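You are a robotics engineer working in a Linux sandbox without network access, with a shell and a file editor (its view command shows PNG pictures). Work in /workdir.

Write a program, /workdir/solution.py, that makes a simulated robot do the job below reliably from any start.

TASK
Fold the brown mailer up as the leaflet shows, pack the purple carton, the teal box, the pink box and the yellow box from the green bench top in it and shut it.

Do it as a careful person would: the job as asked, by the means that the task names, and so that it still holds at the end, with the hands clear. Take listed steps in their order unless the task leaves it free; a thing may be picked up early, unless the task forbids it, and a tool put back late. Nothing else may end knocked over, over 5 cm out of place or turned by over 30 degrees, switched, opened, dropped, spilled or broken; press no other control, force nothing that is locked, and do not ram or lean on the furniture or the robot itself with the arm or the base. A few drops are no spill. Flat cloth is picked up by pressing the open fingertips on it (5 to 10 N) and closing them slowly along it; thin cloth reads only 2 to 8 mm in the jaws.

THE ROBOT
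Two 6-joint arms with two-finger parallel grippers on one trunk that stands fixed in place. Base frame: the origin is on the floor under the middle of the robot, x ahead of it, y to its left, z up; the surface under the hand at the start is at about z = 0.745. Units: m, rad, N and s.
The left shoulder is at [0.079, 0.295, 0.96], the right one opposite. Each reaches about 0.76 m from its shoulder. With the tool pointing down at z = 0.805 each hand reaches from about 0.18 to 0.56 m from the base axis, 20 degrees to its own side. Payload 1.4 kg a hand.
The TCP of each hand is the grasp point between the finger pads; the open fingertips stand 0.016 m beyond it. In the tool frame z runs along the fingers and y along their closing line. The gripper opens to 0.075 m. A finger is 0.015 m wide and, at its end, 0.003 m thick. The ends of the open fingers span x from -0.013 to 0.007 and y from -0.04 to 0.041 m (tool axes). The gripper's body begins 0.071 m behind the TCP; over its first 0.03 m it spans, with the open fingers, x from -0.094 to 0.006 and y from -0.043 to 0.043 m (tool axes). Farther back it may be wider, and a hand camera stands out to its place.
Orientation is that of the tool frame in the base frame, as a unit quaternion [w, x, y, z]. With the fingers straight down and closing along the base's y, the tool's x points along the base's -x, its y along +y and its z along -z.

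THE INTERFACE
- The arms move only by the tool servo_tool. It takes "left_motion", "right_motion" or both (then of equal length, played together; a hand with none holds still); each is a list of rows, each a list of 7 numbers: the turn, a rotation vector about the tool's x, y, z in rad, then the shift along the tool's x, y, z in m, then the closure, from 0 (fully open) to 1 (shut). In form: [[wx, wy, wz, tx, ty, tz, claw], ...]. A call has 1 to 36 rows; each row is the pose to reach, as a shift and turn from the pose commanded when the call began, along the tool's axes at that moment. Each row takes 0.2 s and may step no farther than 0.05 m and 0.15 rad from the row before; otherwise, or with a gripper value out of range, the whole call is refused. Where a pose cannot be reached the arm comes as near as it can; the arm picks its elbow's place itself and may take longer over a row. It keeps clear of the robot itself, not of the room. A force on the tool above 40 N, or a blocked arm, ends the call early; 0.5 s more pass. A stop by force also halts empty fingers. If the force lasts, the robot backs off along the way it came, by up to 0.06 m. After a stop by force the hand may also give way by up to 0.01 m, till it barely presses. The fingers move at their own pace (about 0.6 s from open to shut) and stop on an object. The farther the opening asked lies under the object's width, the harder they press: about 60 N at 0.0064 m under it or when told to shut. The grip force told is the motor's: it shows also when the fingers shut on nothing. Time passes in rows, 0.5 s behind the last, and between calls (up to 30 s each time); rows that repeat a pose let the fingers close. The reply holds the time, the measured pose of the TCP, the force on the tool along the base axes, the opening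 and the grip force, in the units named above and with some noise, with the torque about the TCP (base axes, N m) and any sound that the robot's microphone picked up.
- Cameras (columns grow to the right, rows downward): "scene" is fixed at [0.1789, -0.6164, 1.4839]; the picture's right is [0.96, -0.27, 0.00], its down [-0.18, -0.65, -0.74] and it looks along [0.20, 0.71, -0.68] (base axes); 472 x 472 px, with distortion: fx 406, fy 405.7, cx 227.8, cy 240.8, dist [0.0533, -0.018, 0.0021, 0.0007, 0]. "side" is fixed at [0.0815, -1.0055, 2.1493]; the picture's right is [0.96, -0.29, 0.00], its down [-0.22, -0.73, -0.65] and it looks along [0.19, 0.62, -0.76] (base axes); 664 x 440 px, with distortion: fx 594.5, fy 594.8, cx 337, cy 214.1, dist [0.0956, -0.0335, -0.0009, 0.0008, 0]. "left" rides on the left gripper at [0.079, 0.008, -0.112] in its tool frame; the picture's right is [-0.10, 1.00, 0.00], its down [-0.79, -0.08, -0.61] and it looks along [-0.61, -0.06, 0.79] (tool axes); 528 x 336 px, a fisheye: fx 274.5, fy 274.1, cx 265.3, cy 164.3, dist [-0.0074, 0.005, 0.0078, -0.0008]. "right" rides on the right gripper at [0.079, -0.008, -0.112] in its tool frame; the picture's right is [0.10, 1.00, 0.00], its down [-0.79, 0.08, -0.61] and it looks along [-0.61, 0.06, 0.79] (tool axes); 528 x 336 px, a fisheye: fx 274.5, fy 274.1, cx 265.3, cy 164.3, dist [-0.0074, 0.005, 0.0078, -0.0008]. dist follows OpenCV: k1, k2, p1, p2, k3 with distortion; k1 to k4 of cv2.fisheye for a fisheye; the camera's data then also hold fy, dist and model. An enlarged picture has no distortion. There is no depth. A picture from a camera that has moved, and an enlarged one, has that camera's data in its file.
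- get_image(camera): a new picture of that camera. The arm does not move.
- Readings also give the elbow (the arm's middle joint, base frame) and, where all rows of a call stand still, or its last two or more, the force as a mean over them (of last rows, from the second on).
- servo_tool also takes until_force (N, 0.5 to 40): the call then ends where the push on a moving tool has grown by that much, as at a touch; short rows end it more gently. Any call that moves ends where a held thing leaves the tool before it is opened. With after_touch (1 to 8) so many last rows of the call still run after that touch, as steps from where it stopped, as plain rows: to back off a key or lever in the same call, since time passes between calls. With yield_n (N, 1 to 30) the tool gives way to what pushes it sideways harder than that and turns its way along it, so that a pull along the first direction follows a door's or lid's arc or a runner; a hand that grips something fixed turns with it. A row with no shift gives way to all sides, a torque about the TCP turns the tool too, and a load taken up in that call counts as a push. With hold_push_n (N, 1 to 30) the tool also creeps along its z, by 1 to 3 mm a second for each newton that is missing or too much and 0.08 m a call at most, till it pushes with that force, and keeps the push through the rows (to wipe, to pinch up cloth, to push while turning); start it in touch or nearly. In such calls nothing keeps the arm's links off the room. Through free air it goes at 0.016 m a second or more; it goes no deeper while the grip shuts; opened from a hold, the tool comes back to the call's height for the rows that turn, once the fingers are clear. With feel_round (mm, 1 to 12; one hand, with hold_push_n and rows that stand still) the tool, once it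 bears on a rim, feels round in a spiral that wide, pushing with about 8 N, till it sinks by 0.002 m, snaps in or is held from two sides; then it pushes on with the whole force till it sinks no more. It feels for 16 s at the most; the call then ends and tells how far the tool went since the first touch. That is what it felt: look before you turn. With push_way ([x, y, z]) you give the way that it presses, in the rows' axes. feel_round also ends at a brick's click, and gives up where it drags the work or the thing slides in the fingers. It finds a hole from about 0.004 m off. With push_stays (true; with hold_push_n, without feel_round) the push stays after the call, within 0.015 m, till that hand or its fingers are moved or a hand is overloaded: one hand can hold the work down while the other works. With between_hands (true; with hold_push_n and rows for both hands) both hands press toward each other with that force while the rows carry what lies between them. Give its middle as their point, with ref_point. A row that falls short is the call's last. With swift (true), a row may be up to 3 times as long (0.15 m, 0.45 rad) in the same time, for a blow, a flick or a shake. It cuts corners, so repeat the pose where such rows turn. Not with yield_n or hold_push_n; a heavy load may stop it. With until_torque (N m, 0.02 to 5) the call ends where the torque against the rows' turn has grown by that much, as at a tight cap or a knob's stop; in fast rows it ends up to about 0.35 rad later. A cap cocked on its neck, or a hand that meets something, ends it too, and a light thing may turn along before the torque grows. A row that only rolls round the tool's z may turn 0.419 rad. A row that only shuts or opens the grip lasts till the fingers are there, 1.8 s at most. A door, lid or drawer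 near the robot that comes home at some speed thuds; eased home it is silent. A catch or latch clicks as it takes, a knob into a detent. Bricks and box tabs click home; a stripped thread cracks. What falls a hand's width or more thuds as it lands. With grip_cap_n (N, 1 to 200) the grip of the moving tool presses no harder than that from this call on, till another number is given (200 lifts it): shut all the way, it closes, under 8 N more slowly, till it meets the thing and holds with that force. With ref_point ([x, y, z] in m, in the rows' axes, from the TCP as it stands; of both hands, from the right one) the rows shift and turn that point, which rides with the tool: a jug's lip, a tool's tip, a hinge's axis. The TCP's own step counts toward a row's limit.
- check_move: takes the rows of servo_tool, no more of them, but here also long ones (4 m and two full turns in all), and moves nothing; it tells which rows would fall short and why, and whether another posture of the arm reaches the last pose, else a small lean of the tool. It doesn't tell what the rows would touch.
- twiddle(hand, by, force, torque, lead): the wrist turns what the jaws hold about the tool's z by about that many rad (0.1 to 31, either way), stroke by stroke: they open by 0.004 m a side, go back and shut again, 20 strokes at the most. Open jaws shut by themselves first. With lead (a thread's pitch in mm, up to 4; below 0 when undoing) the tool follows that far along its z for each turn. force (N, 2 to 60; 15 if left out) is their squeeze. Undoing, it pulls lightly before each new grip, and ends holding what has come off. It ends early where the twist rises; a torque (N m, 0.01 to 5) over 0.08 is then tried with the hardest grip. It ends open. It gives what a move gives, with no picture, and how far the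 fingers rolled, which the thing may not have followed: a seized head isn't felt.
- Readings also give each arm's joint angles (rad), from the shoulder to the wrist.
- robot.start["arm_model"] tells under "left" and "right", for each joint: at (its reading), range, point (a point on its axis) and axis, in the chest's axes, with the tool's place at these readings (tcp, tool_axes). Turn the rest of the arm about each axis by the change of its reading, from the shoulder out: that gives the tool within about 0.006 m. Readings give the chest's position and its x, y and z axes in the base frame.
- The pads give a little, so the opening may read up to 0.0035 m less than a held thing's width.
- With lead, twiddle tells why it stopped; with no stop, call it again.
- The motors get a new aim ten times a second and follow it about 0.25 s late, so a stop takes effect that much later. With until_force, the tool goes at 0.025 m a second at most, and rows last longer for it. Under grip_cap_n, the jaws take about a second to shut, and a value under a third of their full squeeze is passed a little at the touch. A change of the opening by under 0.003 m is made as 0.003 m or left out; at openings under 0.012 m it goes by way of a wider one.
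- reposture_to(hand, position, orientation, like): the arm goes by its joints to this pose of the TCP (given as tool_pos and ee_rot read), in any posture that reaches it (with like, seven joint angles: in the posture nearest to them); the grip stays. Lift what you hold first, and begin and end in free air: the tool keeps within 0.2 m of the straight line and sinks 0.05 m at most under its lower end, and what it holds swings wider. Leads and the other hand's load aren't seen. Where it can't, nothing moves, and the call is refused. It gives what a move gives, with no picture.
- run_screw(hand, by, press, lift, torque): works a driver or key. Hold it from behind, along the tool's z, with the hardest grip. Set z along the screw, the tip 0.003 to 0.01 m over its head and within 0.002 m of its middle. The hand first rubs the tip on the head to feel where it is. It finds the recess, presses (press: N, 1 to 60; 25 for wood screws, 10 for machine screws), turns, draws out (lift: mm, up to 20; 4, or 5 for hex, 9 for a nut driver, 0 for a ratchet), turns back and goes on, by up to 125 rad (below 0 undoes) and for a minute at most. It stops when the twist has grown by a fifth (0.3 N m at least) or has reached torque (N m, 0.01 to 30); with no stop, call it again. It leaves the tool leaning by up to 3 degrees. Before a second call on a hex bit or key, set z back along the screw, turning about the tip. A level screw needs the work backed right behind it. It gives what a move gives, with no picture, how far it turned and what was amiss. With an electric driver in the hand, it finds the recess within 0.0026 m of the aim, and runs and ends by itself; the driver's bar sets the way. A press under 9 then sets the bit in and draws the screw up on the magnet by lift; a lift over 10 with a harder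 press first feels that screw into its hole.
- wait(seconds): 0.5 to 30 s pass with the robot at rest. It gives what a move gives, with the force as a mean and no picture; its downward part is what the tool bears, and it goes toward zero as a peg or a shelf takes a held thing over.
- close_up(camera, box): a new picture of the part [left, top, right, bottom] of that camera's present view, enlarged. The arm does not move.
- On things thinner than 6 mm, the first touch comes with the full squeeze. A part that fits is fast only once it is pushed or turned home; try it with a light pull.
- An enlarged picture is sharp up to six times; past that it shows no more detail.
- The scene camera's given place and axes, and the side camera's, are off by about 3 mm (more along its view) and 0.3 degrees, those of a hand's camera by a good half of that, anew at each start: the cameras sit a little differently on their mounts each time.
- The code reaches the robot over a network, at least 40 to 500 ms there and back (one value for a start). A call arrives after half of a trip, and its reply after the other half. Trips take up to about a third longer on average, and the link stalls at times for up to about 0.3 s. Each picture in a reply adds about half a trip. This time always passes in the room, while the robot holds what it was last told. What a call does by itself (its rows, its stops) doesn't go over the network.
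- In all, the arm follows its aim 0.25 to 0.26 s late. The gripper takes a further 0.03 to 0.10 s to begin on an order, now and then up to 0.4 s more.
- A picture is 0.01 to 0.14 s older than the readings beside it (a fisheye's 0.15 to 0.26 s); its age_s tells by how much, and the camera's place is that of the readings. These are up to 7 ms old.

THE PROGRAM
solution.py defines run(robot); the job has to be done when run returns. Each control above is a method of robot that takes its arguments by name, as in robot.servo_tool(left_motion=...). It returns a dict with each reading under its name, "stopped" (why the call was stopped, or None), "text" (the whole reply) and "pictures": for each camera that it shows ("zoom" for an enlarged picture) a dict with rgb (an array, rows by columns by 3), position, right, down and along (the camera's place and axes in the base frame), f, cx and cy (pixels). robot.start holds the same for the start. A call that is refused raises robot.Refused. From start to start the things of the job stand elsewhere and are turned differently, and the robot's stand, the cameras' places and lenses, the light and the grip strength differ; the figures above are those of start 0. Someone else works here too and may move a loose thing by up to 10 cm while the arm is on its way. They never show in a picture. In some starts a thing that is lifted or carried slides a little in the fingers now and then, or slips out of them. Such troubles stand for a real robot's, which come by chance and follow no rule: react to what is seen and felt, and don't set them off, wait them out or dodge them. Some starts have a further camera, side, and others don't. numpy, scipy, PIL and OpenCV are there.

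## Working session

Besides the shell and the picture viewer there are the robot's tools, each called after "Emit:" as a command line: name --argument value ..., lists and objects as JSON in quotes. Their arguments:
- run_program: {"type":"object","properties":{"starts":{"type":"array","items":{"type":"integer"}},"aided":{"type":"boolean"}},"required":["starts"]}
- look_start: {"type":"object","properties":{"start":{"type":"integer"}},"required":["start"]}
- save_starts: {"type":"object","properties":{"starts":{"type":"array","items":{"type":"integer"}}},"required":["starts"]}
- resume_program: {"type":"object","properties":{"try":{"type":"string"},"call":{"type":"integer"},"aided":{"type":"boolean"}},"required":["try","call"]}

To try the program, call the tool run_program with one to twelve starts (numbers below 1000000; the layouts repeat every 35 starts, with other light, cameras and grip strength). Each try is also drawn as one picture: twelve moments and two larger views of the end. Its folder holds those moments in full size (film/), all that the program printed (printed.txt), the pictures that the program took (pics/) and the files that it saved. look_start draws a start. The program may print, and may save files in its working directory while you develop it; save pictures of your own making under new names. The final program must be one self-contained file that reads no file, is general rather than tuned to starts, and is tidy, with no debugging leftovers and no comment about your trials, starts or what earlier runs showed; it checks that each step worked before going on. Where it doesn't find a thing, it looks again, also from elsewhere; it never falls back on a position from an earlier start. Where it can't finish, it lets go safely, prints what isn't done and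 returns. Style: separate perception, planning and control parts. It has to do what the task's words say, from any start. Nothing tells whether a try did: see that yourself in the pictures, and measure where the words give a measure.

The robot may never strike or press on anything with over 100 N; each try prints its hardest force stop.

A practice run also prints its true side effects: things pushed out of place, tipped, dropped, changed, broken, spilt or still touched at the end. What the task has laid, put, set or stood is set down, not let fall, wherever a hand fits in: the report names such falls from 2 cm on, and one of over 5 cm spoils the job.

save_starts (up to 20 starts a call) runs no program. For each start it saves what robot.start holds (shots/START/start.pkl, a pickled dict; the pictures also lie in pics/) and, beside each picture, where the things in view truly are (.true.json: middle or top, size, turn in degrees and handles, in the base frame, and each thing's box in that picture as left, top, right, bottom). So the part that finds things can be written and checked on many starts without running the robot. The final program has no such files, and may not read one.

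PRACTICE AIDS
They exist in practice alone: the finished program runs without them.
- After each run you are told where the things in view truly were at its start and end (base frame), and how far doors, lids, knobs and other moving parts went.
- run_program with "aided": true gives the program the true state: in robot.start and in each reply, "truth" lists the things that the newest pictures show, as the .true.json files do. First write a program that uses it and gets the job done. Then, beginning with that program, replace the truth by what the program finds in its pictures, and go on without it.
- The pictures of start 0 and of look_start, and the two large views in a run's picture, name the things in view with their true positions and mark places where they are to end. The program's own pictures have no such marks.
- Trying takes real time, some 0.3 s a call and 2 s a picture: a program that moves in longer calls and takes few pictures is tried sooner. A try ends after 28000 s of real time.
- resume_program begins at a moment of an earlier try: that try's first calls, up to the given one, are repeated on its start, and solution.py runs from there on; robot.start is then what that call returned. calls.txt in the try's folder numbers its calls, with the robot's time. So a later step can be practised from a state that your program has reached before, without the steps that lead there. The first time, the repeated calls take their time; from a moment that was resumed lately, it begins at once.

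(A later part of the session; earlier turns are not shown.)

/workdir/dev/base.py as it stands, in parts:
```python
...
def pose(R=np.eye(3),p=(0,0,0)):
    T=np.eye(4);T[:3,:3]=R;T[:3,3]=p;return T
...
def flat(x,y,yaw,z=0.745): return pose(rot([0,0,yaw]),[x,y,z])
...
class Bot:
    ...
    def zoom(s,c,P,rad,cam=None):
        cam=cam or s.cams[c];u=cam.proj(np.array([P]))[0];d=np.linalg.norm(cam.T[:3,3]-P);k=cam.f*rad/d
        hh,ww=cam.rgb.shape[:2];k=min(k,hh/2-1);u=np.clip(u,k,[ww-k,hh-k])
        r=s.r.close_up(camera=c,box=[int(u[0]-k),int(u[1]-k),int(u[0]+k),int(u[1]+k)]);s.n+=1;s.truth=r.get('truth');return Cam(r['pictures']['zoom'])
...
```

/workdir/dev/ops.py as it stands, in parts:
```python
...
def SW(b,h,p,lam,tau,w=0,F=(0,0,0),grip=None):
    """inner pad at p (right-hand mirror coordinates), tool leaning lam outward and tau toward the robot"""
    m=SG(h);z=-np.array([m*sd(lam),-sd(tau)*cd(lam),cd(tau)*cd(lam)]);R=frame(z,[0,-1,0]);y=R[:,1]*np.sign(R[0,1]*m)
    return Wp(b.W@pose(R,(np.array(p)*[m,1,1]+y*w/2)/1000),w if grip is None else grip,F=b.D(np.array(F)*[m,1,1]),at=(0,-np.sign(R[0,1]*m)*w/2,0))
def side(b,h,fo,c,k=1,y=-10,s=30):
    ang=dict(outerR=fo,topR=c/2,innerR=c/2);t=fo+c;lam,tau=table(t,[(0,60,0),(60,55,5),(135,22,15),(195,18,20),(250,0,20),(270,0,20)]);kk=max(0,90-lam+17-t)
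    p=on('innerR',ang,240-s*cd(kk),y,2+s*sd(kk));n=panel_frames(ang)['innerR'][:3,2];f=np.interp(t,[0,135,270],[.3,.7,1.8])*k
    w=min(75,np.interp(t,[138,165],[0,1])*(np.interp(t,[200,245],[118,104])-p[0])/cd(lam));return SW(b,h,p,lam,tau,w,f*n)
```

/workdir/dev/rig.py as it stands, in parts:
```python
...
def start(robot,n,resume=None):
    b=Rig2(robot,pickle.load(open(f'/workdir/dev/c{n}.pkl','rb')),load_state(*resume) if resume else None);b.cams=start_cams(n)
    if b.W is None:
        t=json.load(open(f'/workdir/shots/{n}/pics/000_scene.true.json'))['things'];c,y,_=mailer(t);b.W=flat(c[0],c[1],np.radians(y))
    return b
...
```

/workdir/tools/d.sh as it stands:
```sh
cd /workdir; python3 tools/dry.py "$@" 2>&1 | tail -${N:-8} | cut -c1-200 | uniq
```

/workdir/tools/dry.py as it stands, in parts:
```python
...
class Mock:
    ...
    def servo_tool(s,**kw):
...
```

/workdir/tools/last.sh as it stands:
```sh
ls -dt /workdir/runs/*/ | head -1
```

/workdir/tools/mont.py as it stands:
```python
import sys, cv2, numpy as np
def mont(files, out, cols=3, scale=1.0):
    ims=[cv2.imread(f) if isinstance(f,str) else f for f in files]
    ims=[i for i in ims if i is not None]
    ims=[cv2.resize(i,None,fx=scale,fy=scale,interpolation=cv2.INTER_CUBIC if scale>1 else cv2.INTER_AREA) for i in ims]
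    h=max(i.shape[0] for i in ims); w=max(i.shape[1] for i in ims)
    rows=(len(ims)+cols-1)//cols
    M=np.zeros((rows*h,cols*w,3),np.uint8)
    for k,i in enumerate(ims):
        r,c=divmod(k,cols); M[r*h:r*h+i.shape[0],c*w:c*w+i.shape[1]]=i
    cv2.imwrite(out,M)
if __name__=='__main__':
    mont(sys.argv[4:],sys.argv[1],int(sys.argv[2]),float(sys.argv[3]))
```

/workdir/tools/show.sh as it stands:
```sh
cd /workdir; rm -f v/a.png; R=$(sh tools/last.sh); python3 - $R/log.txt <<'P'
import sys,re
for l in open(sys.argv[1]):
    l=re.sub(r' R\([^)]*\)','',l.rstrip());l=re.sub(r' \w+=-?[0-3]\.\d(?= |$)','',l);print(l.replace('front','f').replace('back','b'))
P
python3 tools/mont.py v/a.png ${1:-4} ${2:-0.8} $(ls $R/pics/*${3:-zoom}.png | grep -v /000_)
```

```bash
cd /workdir; ls v runs | head -120; ls runs/051_start24 runs/051_start24/pics; cat runs/051_start24/log.txt; cat runs/052_start24/log.txt; cat runs/051_start24/printed.txt | head -40
```

```text
runs:
003_start3
004_start3
005_start13
006_start21
007_start13
008_start13
009_start13
010_start13
011_start24
012_start24
013_start24
014_start24
015_start24
016_start24
017_start24
018_start13
019_start13
020_start13
021_start13
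022_start13
023_start13
024_start13
025_start13
026_start24
027_start24
028_start24
029_start24
030_start24
031_start24
032_start24
033_start24
034_start24
035_start24
036_start24
037_start24
038_start24
039_start24
040_start24
041_start24
042_start24
043_start24
044_start24
045_start24
046_start24
047_start24
048_start24
049_start24
050_start24
051_start24
052_start24

v:
a.png
b.png
rect.png
runs/051_start24:
calls.txt
film
film.png
log.txt
pics
printed.txt
solution.py
states.pkl

runs/051_start24/pics:
143_zoom.json
143_zoom.png
148_zoom.json
148_zoom.png
#98 (90, 90) r(84 -13 68) e(-3 -3 2) r(-0 1 0) F(0.1 0.9 -3.2) R(2 -0 6) w66.0 | [0.399, -0.01, 0.746] -85.0 0 Lback_ear=84.7 Lfront_ear=84.2 Louter=0.6 Lwall_top=1.0 Rback_ear=89.8 Rfront_ear=90.2 Rinner=13.6 Rlid_wing=1.0 Router=90.2 Rwall_top=63.4
#99 (90, 135) r(83 -12 47) e(-4 -2 2) r(-0 1 0) F(1.7 0.5 -1.9) R(2 -5 3) w47.1 | [0.399, -0.01, 0.746] -85.0 0 Lback_ear=84.6 Lfront_ear=84.2 Llid_wing=-1.3 Louter=0.6 Lwall_top=1.0 Rback_ear=89.6 Rfront_ear=89.6 Rinner=56.7 Router=90.0 Rwall_top=71.2
#101 (90, 160) r(85 -10 40) e(-4 0 3) r(0 1 0) F(2.3 0.4 -1.3) R(3 -6 2) w28.6 | [0.399, -0.01, 0.746] -85.0 0 Lback_ear=84.3 Lfront_ear=84.2 Llid_wing=-1.3 Lwall_top=1.0 Rback_ear=89.4 Rfront_ear=89.3 Rinner=68.1 Router=88.7 Rwall_top=84.1
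#102 (90, 176) r(90 -8 37) e(-5 2 3) r(1 1 1) F(2.5 0.3 -1.0) R(-4 -2 5) w18.5 | [0.4, -0.011, 0.746] -85.0 0 Lback_ear=84.0 Lfront_ear=84.2 Llid_wing=-1.3 Lwall_top=1.0 Rback_ear=89.4 Rfront_ear=89.3 Rinner=81.3 Router=89.1 Rwall_top=85.2
#103 squeeze r(93 -6 37) e(-2 4 4) r(1 1 0) F(0.3 -0.2 -0.4) R(-2 1 7) w8.6 | [0.4, -0.011, 0.746] -84.0 0 Lback_ear=83.4 Lfront_ear=84.1 Llid_wing=-1.3 Lwall_top=1.0 Rback_ear=89.6 Rfront_ear=89.6 Rinner=111.8 Router=90.0 Rwall_top=68.2
#104 off r(391 -193 204) e(1 1 -1) r(0 -0 -1) F(-0.3 -0.1 0.9) R(-3 -3 -3) w0.0 | [0.397, -0.01, 0.746] -86.0 0 back=87.2 front=83.3 Lback_ear=85.1 Lfront_ear=84.1 Linner=0.8 Llid_wing=-1.3 Lwall_top=1.0 lid=-0.9 Rback_ear=84.3
#105  l(-97 28 30) e(5 -3 -1) r(0 0 -0) F(0.3 3.0 -13.2) R(-3 -3 8) w2.6 r(391 -193 204) e(1 1 -1) r(0 -0 -1) F(-0.3 -0.1 0.9) R(-3 -3 -3) w0.0 
#98 (90, 90) r(84 -13 68) e(-3 -3 2) r(-0 1 0) F(0.1 0.9 -3.2) R(2 -0 6) w66.0 | [0.399, -0.01, 0.746] -85.0 0 Lback_ear=84.7 Lfront_ear=84.2 Louter=0.6 Lwall_top=1.0 Rback_ear=89.8 Rfront_ear=90.2 Rinner=13.6 Rlid_wing=1.0 Router=90.2 Rwall_top=63.4
#99 (90, 135) r(83 -12 47) e(-4 -2 2) r(-0 1 0) F(1.7 0.5 -1.9) R(2 -5 3) w47.1 | [0.399, -0.01, 0.746] -85.0 0 Lback_ear=84.6 Lfront_ear=84.2 Llid_wing=-1.3 Louter=0.6 Lwall_top=1.0 Rback_ear=89.6 Rfront_ear=89.6 Rinner=56.7 Router=90.0 Rwall_top=71.2
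#100 (90, 160) r(87 -9 39) e(-3 1 2) r(0 1 0) F(2.2 0.0 -0.7) R(2 -4 3) w28.6 | [0.4, -0.011, 0.746] -84.0 0 Lback_ear=83.8 Lfront_ear=84.2 Llid_wing=-1.3 Lwall_top=1.0 Rback_ear=89.3 Rfront_ear=89.2 Rinner=74.8 Router=88.5 Rwall_top=78.5
#101 (90, 176) r(91 -8 36) e(-4 2 2) r(1 1 0) F(2.4 0.0 -0.6) R(-4 -1 5) w18.5 | [0.4, -0.011, 0.746] -84.0 0 Lback_ear=83.6 Lfront_ear=84.2 Llid_wing=-1.3 Lwall_top=1.0 Rback_ear=89.4 Rfront_ear=89.4 Rinner=83.8 Router=89.1 Rwall_top=83.5
#102 squeeze r(91 -7 36) e(-4 3 3) r(0 2 0) F(0.7 0.0 -0.4) R(-3 1 6) w16.5 | [0.4, -0.012, 0.746] -84.0 0 Lback_ear=83.6 Lfront_ear=84.2 Llid_wing=-1.3 Lwall_top=1.0 Rback_ear=89.4 Rfront_ear=89.4 Rinner=86.3 Router=89.1 Rwall_top=81.8
#103 down10 r(87 -8 33) e(-8 2 0) r(1 2 1) F(1.7 -1.6 -7.2) R(-1 1 15) w16.7 | [0.4, -0.012, 0.746] -84.0 0 Lback_ear=83.5 Lfront_ear=84.2 Llid_wing=-1.3 Lwall_top=1.0 Rback_ear=89.4 Rfront_ear=89.4 Rinner=86.4 Router=89.1 Rwall_top=81.7
#104 down20 r(85 -11 28) e(-10 -1 -5) r(-0 3 1) F(2.6 -2.9 -14.3) R(-2 1 20) w17.4 | [0.4, -0.012, 0.746] -84.0 0 Lback_ear=83.5 Lfront_ear=84.2 Llid_wing=-1.3 Lwall_top=1.0 Rback_ear=89.4 Rfront_ear=89.4 Rinner=86.7 Router=89.1 Rwall_top=81.6
#105 ease r(89 -9 30) e(-6 1 -3) r(0 2 1) F(2.0 -2.1 1.6) R(1 -3 6) w17.2 | [0.4, -0.012, 0.746] -84.0 0 Lback_ear=83.5 Lfront_ear=84.2 Llid_wing=-1.3 Lwall_top=1.0 Rback_ear=89.4 Rfront_ear=89.4 Rinner=87.2 Router=89.1 Rwall_top=81.2
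#106 open r(90 -9 28) e(-4 1 -5) r(0 2 0) F(1.9 -2.2 5.2) R(1 -2 2) w20.2 | [0.4, -0.012, 0.746] -84.0 0 Lback_ear=83.5 Lfront_ear=84.2 Llid_wing=-1.3 Lwall_top=1.0 Rback_ear=89.4 Rfront_ear=89.4 Rinner=86.9 Router=89.1 Rwall_top=80.9
#107 off r(394 -194 204) e(4 -0 -1) r(-0 -0 -0) F(-0.9 0.4 1.2) R(-3 -3 -3) w0.0 | [0.395, -0.009, 0.746] -87.0 0 back=88.2 front=83.4 Lback_ear=86.3 Lfront_ear=84.2 Linner=0.8 Llid_wing=-1.3 Louter=0.6 Lwall_top=1.0 lid=-1.0 Rback_ear=85.1
#108  l(-97 27 29) e(5 -3 -1) r(-0 0 -0) F(0.2 2.9 -12.8) R(-2 -2 8) w2.6 r(394 -194 204) e(4 -0 -1) r(-0 -0 -0) F(-0.9 0.4 1.2) R(-3 -3 -3) w0.0 
```

View /workdir/start0/pics/000_scene.png

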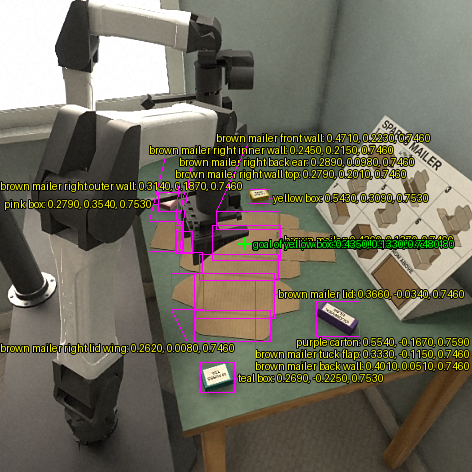

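```bash
cd /workdir; cat > solution.py <<'E'
import sys; sys.path.insert(0,'/workdir/dev')
from ops import *
RESUME=('050_start24',97)
@guarded
def run(robot):
    b=start(robot,24,RESUME);b.W=flat(.402,-.012,np.radians(-84));h='right'
    for P in([(90,c) for c in(60,75,90,105,120,135)],[(90,c) for c in(150,160,170,176)]):
        b.go(**{h:[side(b,h,*p) for p in P]},v=.06,hold=1,tag=str(P[-1]))
    T=SW(b,h,(94.7,-10,33),0,20).T;b.go(**{h:Wp(T,0)},hold=4,tag='squeeze')
    for c,n in((20,0),(10,0),(6,0),(6,10),(4,15),(4,0)): b.go(**{h:Wp(T,0,F=(0,0,-n))},hold=4,tag=f'cap{c} down{n}',grip_cap_n=c)
    b.go(**{h:Wp(T,14)},hold=3,tag='ease');b.see((80,0,30),90)
    b.go(**{h:[Wp(T,25),Wp(T,25),Wp(off(T,z=-60),25),Wp(pose(DOWN,[.25,-.42,.95]),0)]},tag='off');b.see((60,0,40),130);b.log('')
E
N=14 sh tools/d.sh 24
```

```text
#110  l(-100 33 34) e(2 3 3) r(1 -1 0) F(-0.0 -0.3 -8.9) R(0 0 0) w75.0 r(390 -194 205) e(-0 -0 -0) r(0 0 -0) F(-0.0 0.0 0.0) R(0 0 0) w0.0 
```

Emit:
resume_program --try "050_start24" --call 97 --aided true

```text
start 24: the program ran to its end; ended at 459 s after 13 calls; force stops 0; side effects: post box left back ear is still touched; picture: runs/053_start24/film.png
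truly, at the start (base frame, m): brown mailer middle [0.458, -0.006, 0.746], turned -87.0 degrees; purple carton middle [0.341, -0.218, 0.759], turned -82.0 degrees; brown mailer inside top [0.462, -0.006, 0.748], turned -87.0 degrees; teal box middle [0.63, -0.205, 0.753], turned -29.0 degrees; pink box middle [0.526, 0.39, 0.753], turned -1.0 degrees; yellow box middle [0.625, 0.235, 0.753], turned 108.0 degrees; brown mailer right front ear middle [0.373, -0.132, 0.746], turned to -0.0 degrees (shut 90.0, open 0.0); brown mailer front wall middle [0.366, -0.011, 0.746], turned to 0.0 degrees (shut 90.0, open 0.0); brown mailer right outer wall middle [0.465, -0.139, 0.746], turned to -0.0 degrees (shut 90.0, open 0.0); brown mailer right wall top middle [0.467, -0.176, 0.746], turned to 0.0 degrees (shut 90.0, open 0.0); brown mailer left front ear middle [0.36, 0.11, 0.746], turned to -0.0 degrees (shut 90.0, open 0.0); brown mailer right inner wall middle [0.469, -0.213, 0.746], turned to 0.0 degrees (shut 90.0, open 0.0); brown mailer left outer wall middle [0.451, 0.126, 0.746], turned to -0.0 degrees (shut 90.0, open 0.0); brown mailer right back ear middle [0.556, -0.123, 0.746], turned to 0.0 degrees (shut 90.0, open 0.0); brown mailer back wall middle [0.551, -0.001, 0.746], turned to -0.0 degrees (shut 90.0, open 0.0); brown mailer left inner wall middle [0.447, 0.2, 0.746], turned to 0.0 degrees (shut 90.0, open 0.0)
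truly, at the end (base frame, m): brown mailer middle [0.396, -0.009, 0.746], turned -87.0 degrees; purple carton middle [0.29, -0.232, 0.759], turned -87.0 degrees; brown mailer inside top [0.4, -0.009, 0.748], turned -87.0 degrees; teal box middle [0.63, -0.205, 0.753], turned -29.0 degrees; pink box middle [0.526, 0.39, 0.753], turned -1.0 degrees; yellow box middle [0.617, 0.301, 0.753], turned 62.0 degrees; brown mailer left back ear middle [0.424, 0.089, 0.78], turned to 85.9 degrees (shut 90.0, open 0.0); brown mailer left outer wall middle [0.388, 0.123, 0.747], turned to 0.5 degrees (shut 90.0, open 0.0); brown mailer left front ear middle [0.353, 0.086, 0.782], turned to 84.1 degrees (shut 90.0, open 0.0); brown mailer left wall top middle [0.386, 0.16, 0.747], turned to 0.9 degrees (shut 90.0, open 0.0); brown mailer left lid wing middle [0.455, 0.107, 0.872], turned to -1.3 degrees (shut 90.0, open 0.0); brown mailer back wall middle [0.456, -0.006, 0.781], turned to 87.5 degrees (shut 90.0, open 0.0); brown mailer left inner wall middle [0.384, 0.197, 0.748], turned to 0.8 degrees (shut 90.0, open 0.0); brown mailer front wall middle [0.333, -0.013, 0.78], turned to 82.7 degrees (shut 90.0, open 0.0); brown mailer lid middle [0.461, -0.005, 0.872], turned to -0.9 degrees (shut 90.0, open 0.0); brown mailer right back ear middle [0.436, -0.104, 0.78], turned to 84.6 degrees (shut 90.0, open 0.0)
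truly, parts that move: brown mailer right front ear turns from 90 (shut) to 0 (open) degrees: -0 at the start, -0 to 90.1 on the way, 89.5 at the end; brown mailer front wall turns from 90 (shut) to 0 (open) degrees: 0 at the start, 0 to 82.7 on the way, 82.7 at the end; brown mailer right outer wall turns from 90 (shut) to 0 (open) degrees: -0 at the start, -0 to 90.4 on the way, 89.9 at the end; brown mailer right wall top turns from 90 (shut) to 0 (open) degrees: 0 at the start, 0 to 70.3 on the way, 65.4 at the end; brown mailer left front ear turns from 90 (shut) to 0 (open) degrees: -0 at the start, -0 to 84.3 on the way, 84.1 at the end; brown mailer right inner wall turns from 90 (shut) to 0 (open) degrees: 0 at the start, 0 to 112.3 on the way, 110.9 at the end; brown mailer left outer wall turns from 90 (shut) to 0 (open) degrees: -0 at the start, -0 to 0.6 on the way, 0.5 at the end; brown mailer right back ear turns from 90 (shut) to 0 (open) degrees: 0 at the start, 0 to 89.6 on the way, 84.6 at the end
```

```bash
cd /workdir; sh tools/show.sh 2 1
```

```text
#98 (90, 135) r(83 -12 46) e(-4 -2 1) r(-0 1 0) F(1.8 0.4 -1.1) w47.1 | [0.399, -0.01, 0.746] -85.0 0 Lb_ear=84.7 Lf_ear=84.2 Rb_ear=89.6 Rf_ear=89.5 Rinner=65.9 Router=89.9 Rwall_top=65.1
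#99 (90, 176) r(91 -9 34) e(-4 1 1) r(0 1 1) F(2.8 -0.2 0.6) w19.1 | [0.4, -0.011, 0.746] -84.0 0 Lb_ear=83.9 Lf_ear=84.2 Rb_ear=89.4 Rf_ear=89.4 Rinner=97.1 Router=89.1 Rwall_top=70.3
#100 squeeze r(93 -8 34) e(-2 2 1) r(0 1 1) F(0.5 -0.4 0.6) w8.6 | [0.4, -0.011, 0.746] -84.0 0 Lb_ear=83.7 Lf_ear=84.2 Rb_ear=89.6 Rf_ear=89.6 Rinner=112.2 Router=90.0 Rwall_top=67.8
#101 cap20 down0 r(93 -8 34) e(-2 2 1) r(0 1 0) F(0.4 -0.5 0.6) w8.8 | [0.4, -0.011, 0.746] -84.0 0 Lb_ear=83.7 Lf_ear=84.2 Rb_ear=89.6 Rf_ear=89.6 Rinner=112.3 Router=90.0 Rwall_top=67.7
#102 cap10 down0 r(93 -7 34) e(-2 3 1) r(0 1 0) F(0.5 -0.6 0.7) w9.0
#103 cap6 down0 r(93 -7 34) e(-2 3 1) r(0 1 0) F(0.5 -0.6 0.7) w9.2
#104 cap6 down10 r(90 -8 31) e(-5 2 -2) r(0 2 1) F(1.2 -1.5 -7.4) w9.2 | [0.4, -0.011, 0.746] -84.0 0 Lb_ear=83.7 Lf_ear=84.2 Rb_ear=89.6 Rf_ear=89.6 Rinner=112.2 Router=90.0 Rwall_top=67.7
#105 cap4 down15 r(89 -14 18) e(-5 -4 -15) r(-1 2 1) F(3.0 -4.3 -4.6) w9.7 | [0.4, -0.011, 0.746] -84.0 0 Lb_ear=83.7 Lf_ear=84.1 Rb_ear=89.6 Rf_ear=89.6 Rinner=111.5 Router=90.0 Rwall_top=68.5
#106 cap4 down0 r(93 -14 19) e(-2 -4 -14) r(-1 1 1) F(2.5 -3.8 10.5) w9.5 | [0.4, -0.011, 0.746] -84.0 0 Lb_ear=83.8 Lf_ear=84.1 Rb_ear=89.6 Rf_ear=89.6 Rinner=111.5 Router=90.0 Rwall_top=68.5
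#107 ease r(93 -14 19) e(-2 -4 -14) r(-1 1 1) F(2.5 -3.7 10.5) w14.5 | [0.4, -0.011, 0.747] -84.0 0 Lb_ear=83.7 Lf_ear=84.1 Rb_ear=89.6 Rf_ear=89.5 Rinner=110.9 Router=89.9 Rwall_top=65.4
#109 off r(393 -191 205) e(3 2 -0) r(-0 -0 -1) F(-0.3 -0.1 -0.6) w0.0 | [0.396, -0.009, 0.746] -87.0 0 b=87.5 f=82.7 Lb_ear=85.9 Lf_ear=84.1 Rb_ear=84.6
#110  l(-97 28 30) e(6 -2 -0) r(0 0 -1) F(0.3 2.9 -13.1) w2.6 r(393 -191 205) e(3 2 -0) r(-0 -0 -1) F(-0.3 -0.1 -0.6) w0.0
```

View /workdir/v/a.png

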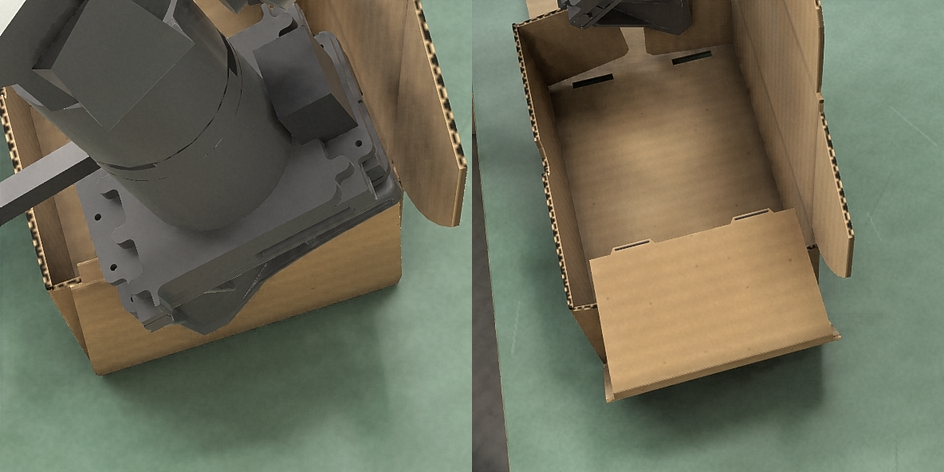

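```bash
cd /workdir; ls runs/053_start24/pics; ls runs/*/pics | grep -c png; for d in runs/0{05,07,11,26,27}*; do echo $d $(ls $d/pics | grep png | tr '\n' ' ' | cut -c1-300); done; python3 - <<'E'
import cv2,glob
f=sorted(glob.glob('runs/053_start24/pics/*zoom.png'))[-1]
im=cv2.imread(f);a=cv2.resize(im[30:120,80:270],None,fx=5,fy=5,interpolation=cv2.INTER_CUBIC);b=cv2.resize(im[190:280,120:310],None,fx=5,fy=5,interpolation=cv2.INTER_CUBIC)
import numpy as np
cv2.imwrite('v/a.png',np.vstack([a,b]))
E
```

```text
152_zoom.json
152_zoom.png
154_zoom.json
154_zoom.png
317
runs/005_start13 000_left.png 000_right.png 000_scene.png 000_side.png 005_zoom.png 006_zoom.png 008_zoom.png 010_zoom.png 012_zoom.png 013_zoom.png
runs/007_start13 000_left.png 000_right.png 000_scene.png 000_side.png 003_left.png 006_left.png 008_left.png 011_left.png 017_left.png 019_left.png 022_left.png 024_left.png 030_left.png 033_left.png 035_left.png 038_left.png 044_left.png 046_left.png 049_left.png 051_left.png 059_right.png 061_right.png 064_right.
runs/011_start24 000_left.png 000_right.png 000_scene.png 000_side.png 002_left.png 003_right.png 006_left.png 007_right.png 009_left.png 010_right.png 013_left.png 014_right.png 016_left.png 017_right.png 020_left.png 021_right.png 024_left.png 025_right.png 027_left.png 028_right.png 043_zoom.png 048_zoom.png 050_
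runs/026_start24 000_left.png 000_right.png 000_scene.png 000_side.png
runs/027_start24 031_zoom.png
```

View /workdir/v/a.png

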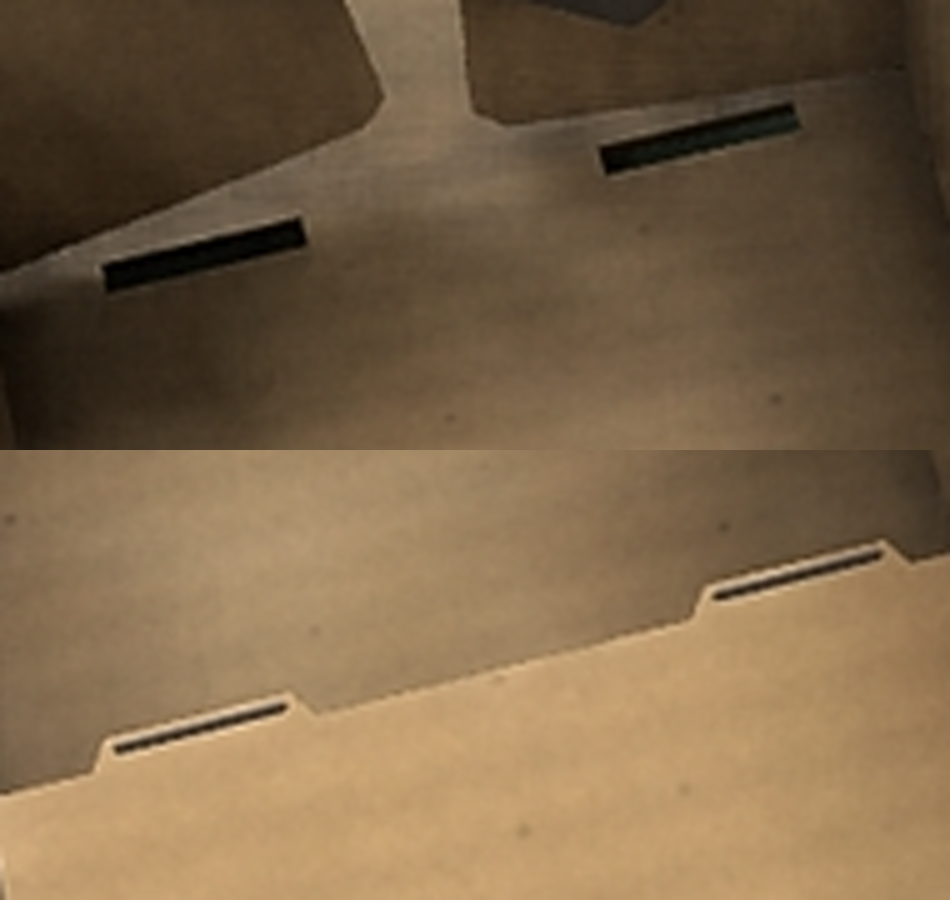

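```bash
cd /workdir; cat > solution.py <<'E'
import sys; sys.path.insert(0,'/workdir/dev')
from ops import *
RESUME=('050_start24',97)
@guarded
def run(robot):
    b=start(robot,24,RESUME);b.W=flat(.402,-.012,np.radians(-84));h='right'
    for P in([(90,c) for c in(60,75,90,105,120,135)],[(90,c) for c in(150,160,170,176)]):
        b.go(**{h:[side(b,h,*p) for p in P]},v=.06,hold=1,tag=str(P[-1]))
    T=SW(b,h,(94.7,-10,36),0,20).T;b.go(**{h:Wp(T,0)},hold=4,tag='squeeze')
    for c,n in((12,0),(12,18),(18,26),(24,34)): b.go(**{h:Wp(T,0,F=(0,0,-n))},hold=3,tag=f'cap{c} down{n}',grip_cap_n=c)
    b.go(**{h:Wp(T,0)},hold=3,tag='rest',grip_cap_n=4)
    b.go(**{h:[SW(b,h,(94.7,y,z),0,t) for y,z,t in((0,45,20),(25,40,45))]},hold=2,v=.05,tag='tilt')
    for n in(0,10,20,30): b.go(**{h:SW(b,h,(94.7,25,15),0,45,F=(0,0,-n))},hold=2,v=.03,tag=f'palm{n}')
    b.see((80,0,30),110)
    T=SW(b,h,(94.7,25,30),0,45).T
    b.go(**{h:Wp(T,0)},hold=1,tag='ease');b.go(**{h:Wp(T,14)},hold=3,tag='ease')
    b.go(**{h:[Wp(T,25),Wp(T,25),Wp(pose(p=[0,0,.07])@T,25),Wp(pose(DOWN,[.25,-.42,.95]),0)]},tag='off');b.see((60,0,40),130);b.log('')
E
N=14 sh tools/d.sh 24
```

```text
!! offset cap24 down34 right 154
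!! body cap24 down34 right -2
!! offset rest right 127
!! offset palm20 right 166
!! body palm20 right -12
!! offset palm30 right 238
!! body palm30 right -16
!! offset ease right 187
!! body ease right -16
#115  l(-100 33 34) e(2 3 3) r(1 -1 0) F(-0.0 -0.3 -8.9) R(0 0 0) w75.0 r(390 -194 205) e(-0 -0 -0) r(0 0 -0) F(-0.0 0.0 0.0) R(0 0 0) w0.0 
```

```bash
cd /workdir; cat > solution.py <<'E'
import sys; sys.path.insert(0,'/workdir/dev')
from ops import *
RESUME=('050_start24',97)
@guarded
def run(robot):
    b=start(robot,24,RESUME);b.W=flat(.402,-.012,np.radians(-84));h='right'
    for P in([(90,c) for c in(60,75,90,105,120,135)],[(90,c) for c in(150,160,170,176)]):
        b.go(**{h:[side(b,h,*p) for p in P]},v=.06,hold=1,tag=str(P[-1]))
    T=SW(b,h,(94.7,-10,36),0,14).T;b.go(**{h:Wp(T,0)},hold=4,tag='squeeze')
    for c,n in((12,0),(12,18),(17,25),(22,31)): b.go(**{h:Wp(T,0,F=(0,0,-n))},hold=3,tag=f'cap{c} down{n}',grip_cap_n=c)
    b.go(**{h:Wp(T,0)},hold=3,tag='rest',grip_cap_n=4)
    b.go(**{h:[SW(b,h,(94.7,y,z),0,t) for y,z,t in((0,45,20),(25,40,42))]},hold=2,v=.05,tag='tilt')
    for n in(0,10,20,26): b.go(**{h:Wp(SW(b,h,(94.7,25,10),0,42).T,0,F=(0,0,-n),at=(6,0,-87))},hold=2,v=.03,tag=f'palm{n}')
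    b.see((80,0,30),110)
    T=SW(b,h,(94.7,25,25),0,42).T
    b.go(**{h:Wp(T,0)},hold=1,tag='ease');b.go(**{h:Wp(T,14)},hold=3,tag='ease')
    b.go(**{h:[Wp(T,25),Wp(T,25),Wp(pose(p=[0,0,.07])@T,25),Wp(pose(DOWN,[.25,-.42,.95]),0)]},tag='off');b.see((60,0,40),130);b.log('')
E
N=14 sh tools/d.sh 24
```

```text
!! offset cap22 down31 right 137
!! offset palm20 right 124
!! offset palm26 right 157
!! body palm26 right -1
#115  l(-100 33 34) e(2 3 3) r(1 -1 0) F(-0.0 -0.3 -8.9) R(0 0 0) w75.0 r(390 -194 205) e(-0 -0 -0) r(0 0 -0) F(-0.0 0.0 0.0) R(0 0 0) w0.0 
```

```bash
cd /workdir; sed -i 's/(22,31)/(21,29)/; s/(0,10,20,26)/(0,10,17,22)/' solution.py; N=14 sh tools/d.sh 24
```

```text
!! offset cap21 down29 right 129
!! offset palm22 right 135
#115  l(-100 33 34) e(2 3 3) r(1 -1 0) F(-0.0 -0.3 -8.9) R(0 0 0) w75.0 r(390 -194 205) e(-0 -0 -0) r(0 0 -0) F(-0.0 0.0 0.0) R(0 0 0) w0.0 
```

Emit:
resume_program --try "050_start24" --call 97 --aided true

```text
start 24: the program ran to its end; ended at 470 s after 18 calls; force stops 0; side effects: post box left back ear is still touched; post box left front ear is still touched; picture: runs/054_start24/film.png
truly, at the start (base frame, m): brown mailer middle [0.458, -0.006, 0.746], turned -87.0 degrees; purple carton middle [0.341, -0.218, 0.759], turned -82.0 degrees; brown mailer inside top [0.462, -0.006, 0.748], turned -87.0 degrees; teal box middle [0.63, -0.205, 0.753], turned -29.0 degrees; pink box middle [0.526, 0.39, 0.753], turned -1.0 degrees; yellow box middle [0.625, 0.235, 0.753], turned 108.0 degrees; brown mailer right front ear middle [0.373, -0.132, 0.746], turned to -0.0 degrees (shut 90.0, open 0.0); brown mailer front wall middle [0.366, -0.011, 0.746], turned to 0.0 degrees (shut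 90.0, open 0.0); brown mailer right outer wall middle [0.465, -0.139, 0.746], turned to -0.0 degrees (shut 90.0, open 0.0); brown mailer right wall top middle [0.467, -0.176, 0.746], turned to 0.0 degrees (shut 90.0, open 0.0); brown mailer left front ear middle [0.36, 0.11, 0.746], turned to -0.0 degrees (shut 90.0, open 0.0); brown mailer right inner wall middle [0.469, -0.213, 0.746], turned to 0.0 degrees (shut 90.0, open 0.0); brown mailer left outer wall middle [0.451, 0.126, 0.746], turned to -0.0 degrees (shut 90.0, open 0.0); brown mailer right back ear middle [0.556, -0.123, 0.746], turned to 0.0 degrees (shut 90.0, open 0.0); brown mailer back wall middle [0.551, -0.001, 0.746], turned to -0.0 degrees (shut 90.0, open 0.0); brown mailer left inner wall middle [0.447, 0.2, 0.746], turned to 0.0 degrees (shut 90.0, open 0.0)
truly, at the end (base frame, m): brown mailer middle [0.415, -0.013, 0.746], turned -77.0 degrees; purple carton middle [0.29, -0.232, 0.759], turned -87.0 degrees; brown mailer inside top [0.419, -0.012, 0.748], turned -77.0 degrees; teal box middle [0.63, -0.205, 0.753], turned -29.0 degrees; pink box middle [0.526, 0.39, 0.753], turned -1.0 degrees; yellow box middle [0.617, 0.301, 0.753], turned 62.0 degrees; brown mailer left back ear middle [0.423, 0.093, 0.779], turned to 76.2 degrees (shut 90.0, open 0.0); brown mailer left outer wall middle [0.384, 0.115, 0.747], turned to 0.7 degrees (shut 90.0, open 0.0); brown mailer left front ear middle [0.359, 0.074, 0.78], turned to 82.4 degrees (shut 90.0, open 0.0); brown mailer left wall top middle [0.375, 0.152, 0.747], turned to 0.9 degrees (shut 90.0, open 0.0); brown mailer left lid wing middle [0.445, 0.109, 0.872], turned to -1.2 degrees (shut 90.0, open 0.0); brown mailer left inner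 wall middle [0.367, 0.188, 0.749], turned to 0.8 degrees (shut 90.0, open 0.0); brown mailer back wall middle [0.471, 0.0, 0.781], turned to 91.1 degrees (shut 90.0, open 0.0); brown mailer front wall middle [0.356, -0.027, 0.78], turned to 87.8 degrees (shut 90.0, open 0.0); brown mailer lid middle [0.471, 0.0, 0.872], turned to -1.2 degrees (shut 90.0, open 0.0); brown mailer right inner wall middle [0.436, -0.102, 0.782], turned to 100.8 degrees (shut 90.0, open 0.0)
truly, parts that move: brown mailer right front ear turns from 90 (shut) to 0 (open) degrees: -0 at the start, -0 to 90.1 on the way, 89.5 at the end; brown mailer front wall turns from 90 (shut) to 0 (open) degrees: 0 at the start, 0 to 87.8 on the way, 87.8 at the end; brown mailer right outer wall turns from 90 (shut) to 0 (open) degrees: -0 at the start, -0 to 90.4 on the way, 89.7 at the end; brown mailer right wall top turns from 90 (shut) to 0 (open) degrees: 0 at the start, 0 to 80.5 on the way, 78.5 at the end; brown mailer left front ear turns from 90 (shut) to 0 (open) degrees: -0 at the start, -0 to 84.3 on the way, 82.4 at the end; brown mailer right inner wall turns from 90 (shut) to 0 (open) degrees: 0 at the start, 0 to 111.2 on the way, 100.8 at the end; brown mailer left outer wall turns from 90 (shut) to 0 (open) degrees: -0 at the start, -0 to 1.7 on the way, 0.7 at the end; brown mailer right back ear turns from 90 (shut) to 0 (open) degrees: 0 at the start, 0 to 90 on the way, 89.5 at the end
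```

```bash
cd /workdir; sh tools/show.sh 2 1
```

```text
#98 (90, 135) r(82 -11 47) e(-5 -1 2) r(-0 1 0) F(1.7 0.6 -2.0) w47.1 | [0.399, -0.01, 0.746] -85.0 0 Lb_ear=84.8 Lf_ear=84.2 Rb_ear=89.4 Rf_ear=89.4 Rinner=50.8 Router=89.1 Rwall_top=77.4
#99 (90, 176) r(91 -9 35) e(-4 1 2) r(0 1 1) F(2.4 0.4 -1.0) w18.5 | [0.399, -0.01, 0.746] -85.0 0 Lb_ear=84.3 Lf_ear=84.2 Rb_ear=89.4 Rf_ear=89.4 Rinner=88.7 Router=89.1 Rwall_top=80.1
#100 squeeze r(93 -4 35) e(-2 6 -1) r(1 1 0) F(0.5 -1.3 1.7) w8.4 | [0.402, -0.011, 0.748] -84.0 1 Lb_ear=83.1 Lf_ear=84.1 Rb_ear=89.6 Rf_ear=89.6 Rinner=111.2 Router=90.0 Rwall_top=68.9
#101 cap12 down0 r(93 -4 35) e(-2 6 -1) r(1 1 0) F(0.5 -1.3 1.7) w9.0 | [0.401, -0.011, 0.748] -84.0 1 Lb_ear=83.1 Lf_ear=84.1 Rb_ear=89.6 Rf_ear=89.6 Rinner=111.2 Router=90.0 Rwall_top=68.8
#102 cap12 down18 r(89 -5 33) e(-6 5 -3) r(1 1 1) F(1.1 -1.6 -15.8) w9.0 | [0.401, -0.011, 0.746] -84.0 0 Lb_ear=83.0 Lf_ear=84.1 Rb_ear=89.6 Rf_ear=89.6 Rinner=110.9 Router=90.0 Rwall_top=69.1
#103 cap17 down25 r(89 -7 30) e(-6 3 -6) r(-0 1 1) F(1.3 -2.0 -22.1) w9.0 | [0.401, -0.011, 0.746] -84.0 0 Lb_ear=83.0 Lf_ear=84.1 Rb_ear=89.5 Rf_ear=89.5 Rinner=105.5 Router=89.8 Rwall_top=74.7
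!! offset cap21 down29 right 129
#104 cap21 down29 r(88 -8 27) e(-7 2 -9) r(-1 1 1) F(1.7 -2.6 -24.9) w9.0 | [0.401, -0.011, 0.746] -84.0 0 Lb_ear=83.1 Lf_ear=84.1 Rb_ear=89.5 Rf_ear=89.5 Rinner=104.4 Router=89.8 Rwall_top=75.8
#105 rest r(96 -22 14) e(2 -12 -22) r(-4 -0 0) F(1.2 -0.3 7.3) w9.5 | [0.4, -0.014, 0.748] -84.0 1 Lb_ear=83.1 Lf_ear=84.0 Rb_ear=89.5 Rf_ear=89.5 Rinner=99.8 Router=89.7 Rwall_top=80.5 heard: click, click
#106 tilt r(103 -3 22) e(9 -28 -18) r(-7 -3 2) F(-0.3 4.0 0.7) w9.7 | [0.409, -0.018, 0.749] -79.0 2 Lb_ear=78.5 Lf_ear=83.1 Rb_ear=89.5 Rf_ear=89.5 Rinner=100.7 Router=89.7 Rwall_top=79.6
#107 palm0 r(98 17 12) e(4 -8 2) r(-1 -2 2) F(-1.3 5.9 -5.6) w11.2 | [0.415, -0.013, 0.746] -76.0 0 Lb_ear=76.2 Lf_ear=83.1 Rb_ear=90.0 Rf_ear=90.0 Rinner=101.2 Router=90.4 Rwall_top=79.1
#108 palm10 r(95 17 12) e(0 -8 2) r(-1 -1 2) F(-0.3 5.6 -12.5) w11.2 | [0.415, -0.013, 0.746] -76.0 0 Lb_ear=76.0 Lf_ear=83.1 Rb_ear=90.0 Rf_ear=90.0 Rinner=101.2 Router=90.4 Rwall_top=79.1
#109 palm17 r(93 16 9) e(-2 -9 -1) r(-2 -1 3) F(0.6 4.3 -16.1) w11.2 | [0.415, -0.013, 0.746] -76.0 0 Lb_ear=75.9 Lf_ear=83.1 Rb_ear=90.0 Rf_ear=90.0 Rinner=101.2 Router=90.4 Rwall_top=79.1
!! offset palm22 right 135
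#110 palm22 r(92 12 5) e(-2 -13 -5) r(-2 -1 3) F(1.2 4.6 -20.1) w11.2
#112 ease r(100 16 17) e(5 -9 -8) r(-2 -2 2) F(-0.1 -0.1 1.9) w10.8 | [0.415, -0.013, 0.748] -77.0 1 Lb_ear=75.7 Lf_ear=83.3 Rb_ear=89.6 Rf_ear=89.6 Rinner=101.2 Router=90.0 Rwall_top=79.1
#113 ease r(98 21 24) e(3 -4 -1) r(-1 -2 2) F(-0.8 2.4 -2.0) w13.9 | [0.415, -0.013, 0.746] -77.0 0 Lb_ear=76.0 Lf_ear=82.5 Rb_ear=89.5 Rf_ear=89.5 Rinner=100.7 Router=89.7 Rwall_top=78.5
#114 off r(396 -191 201) e(6 3 -4) r(0 0 -1) F(-1.3 0.1 3.2) w0.0 | [0.415, -0.013, 0.746] -77.0 0 b=91.1 f=87.8 Lb_ear=76.2 Lf_ear=82.4 Rinner=100.8
#115  l(-100 27 27) e(2 -4 -3) r(-0 1 -0) F(0.6 3.0 -13.3) w2.9 r(396 -191 201) e(6 3 -4) r(0 0 -1) F(-1.3 0.1 3.2) w0.0
```

View /workdir/v/a.png

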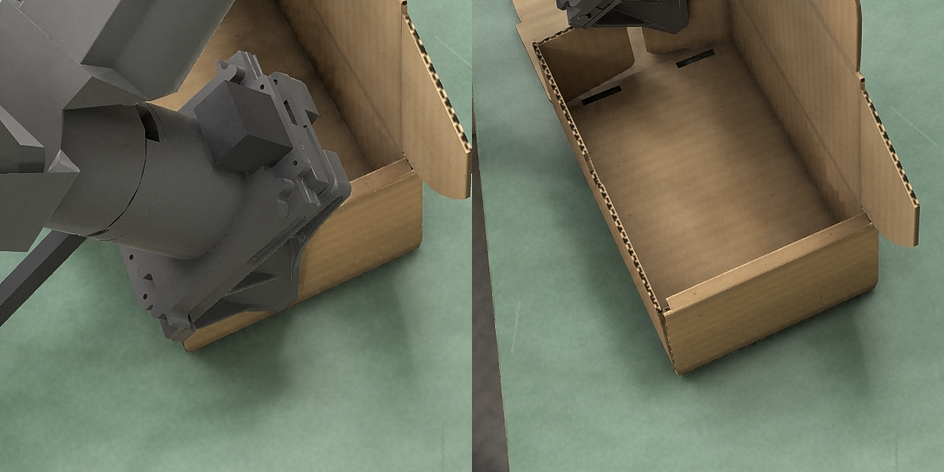

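```bash
cd /workdir; cp solution.py dev/exp054.py; cat > solution.py <<'E'
import time
def run(robot):
    t=time.time()
    for i in range(8):
        robot.servo_tool(left_motion=[[0,0,0,0,0,.0005*j*(-1)**i,0] for j in range(1,31)])
    print(t,time.time())
E
```

```text
(no output)
```

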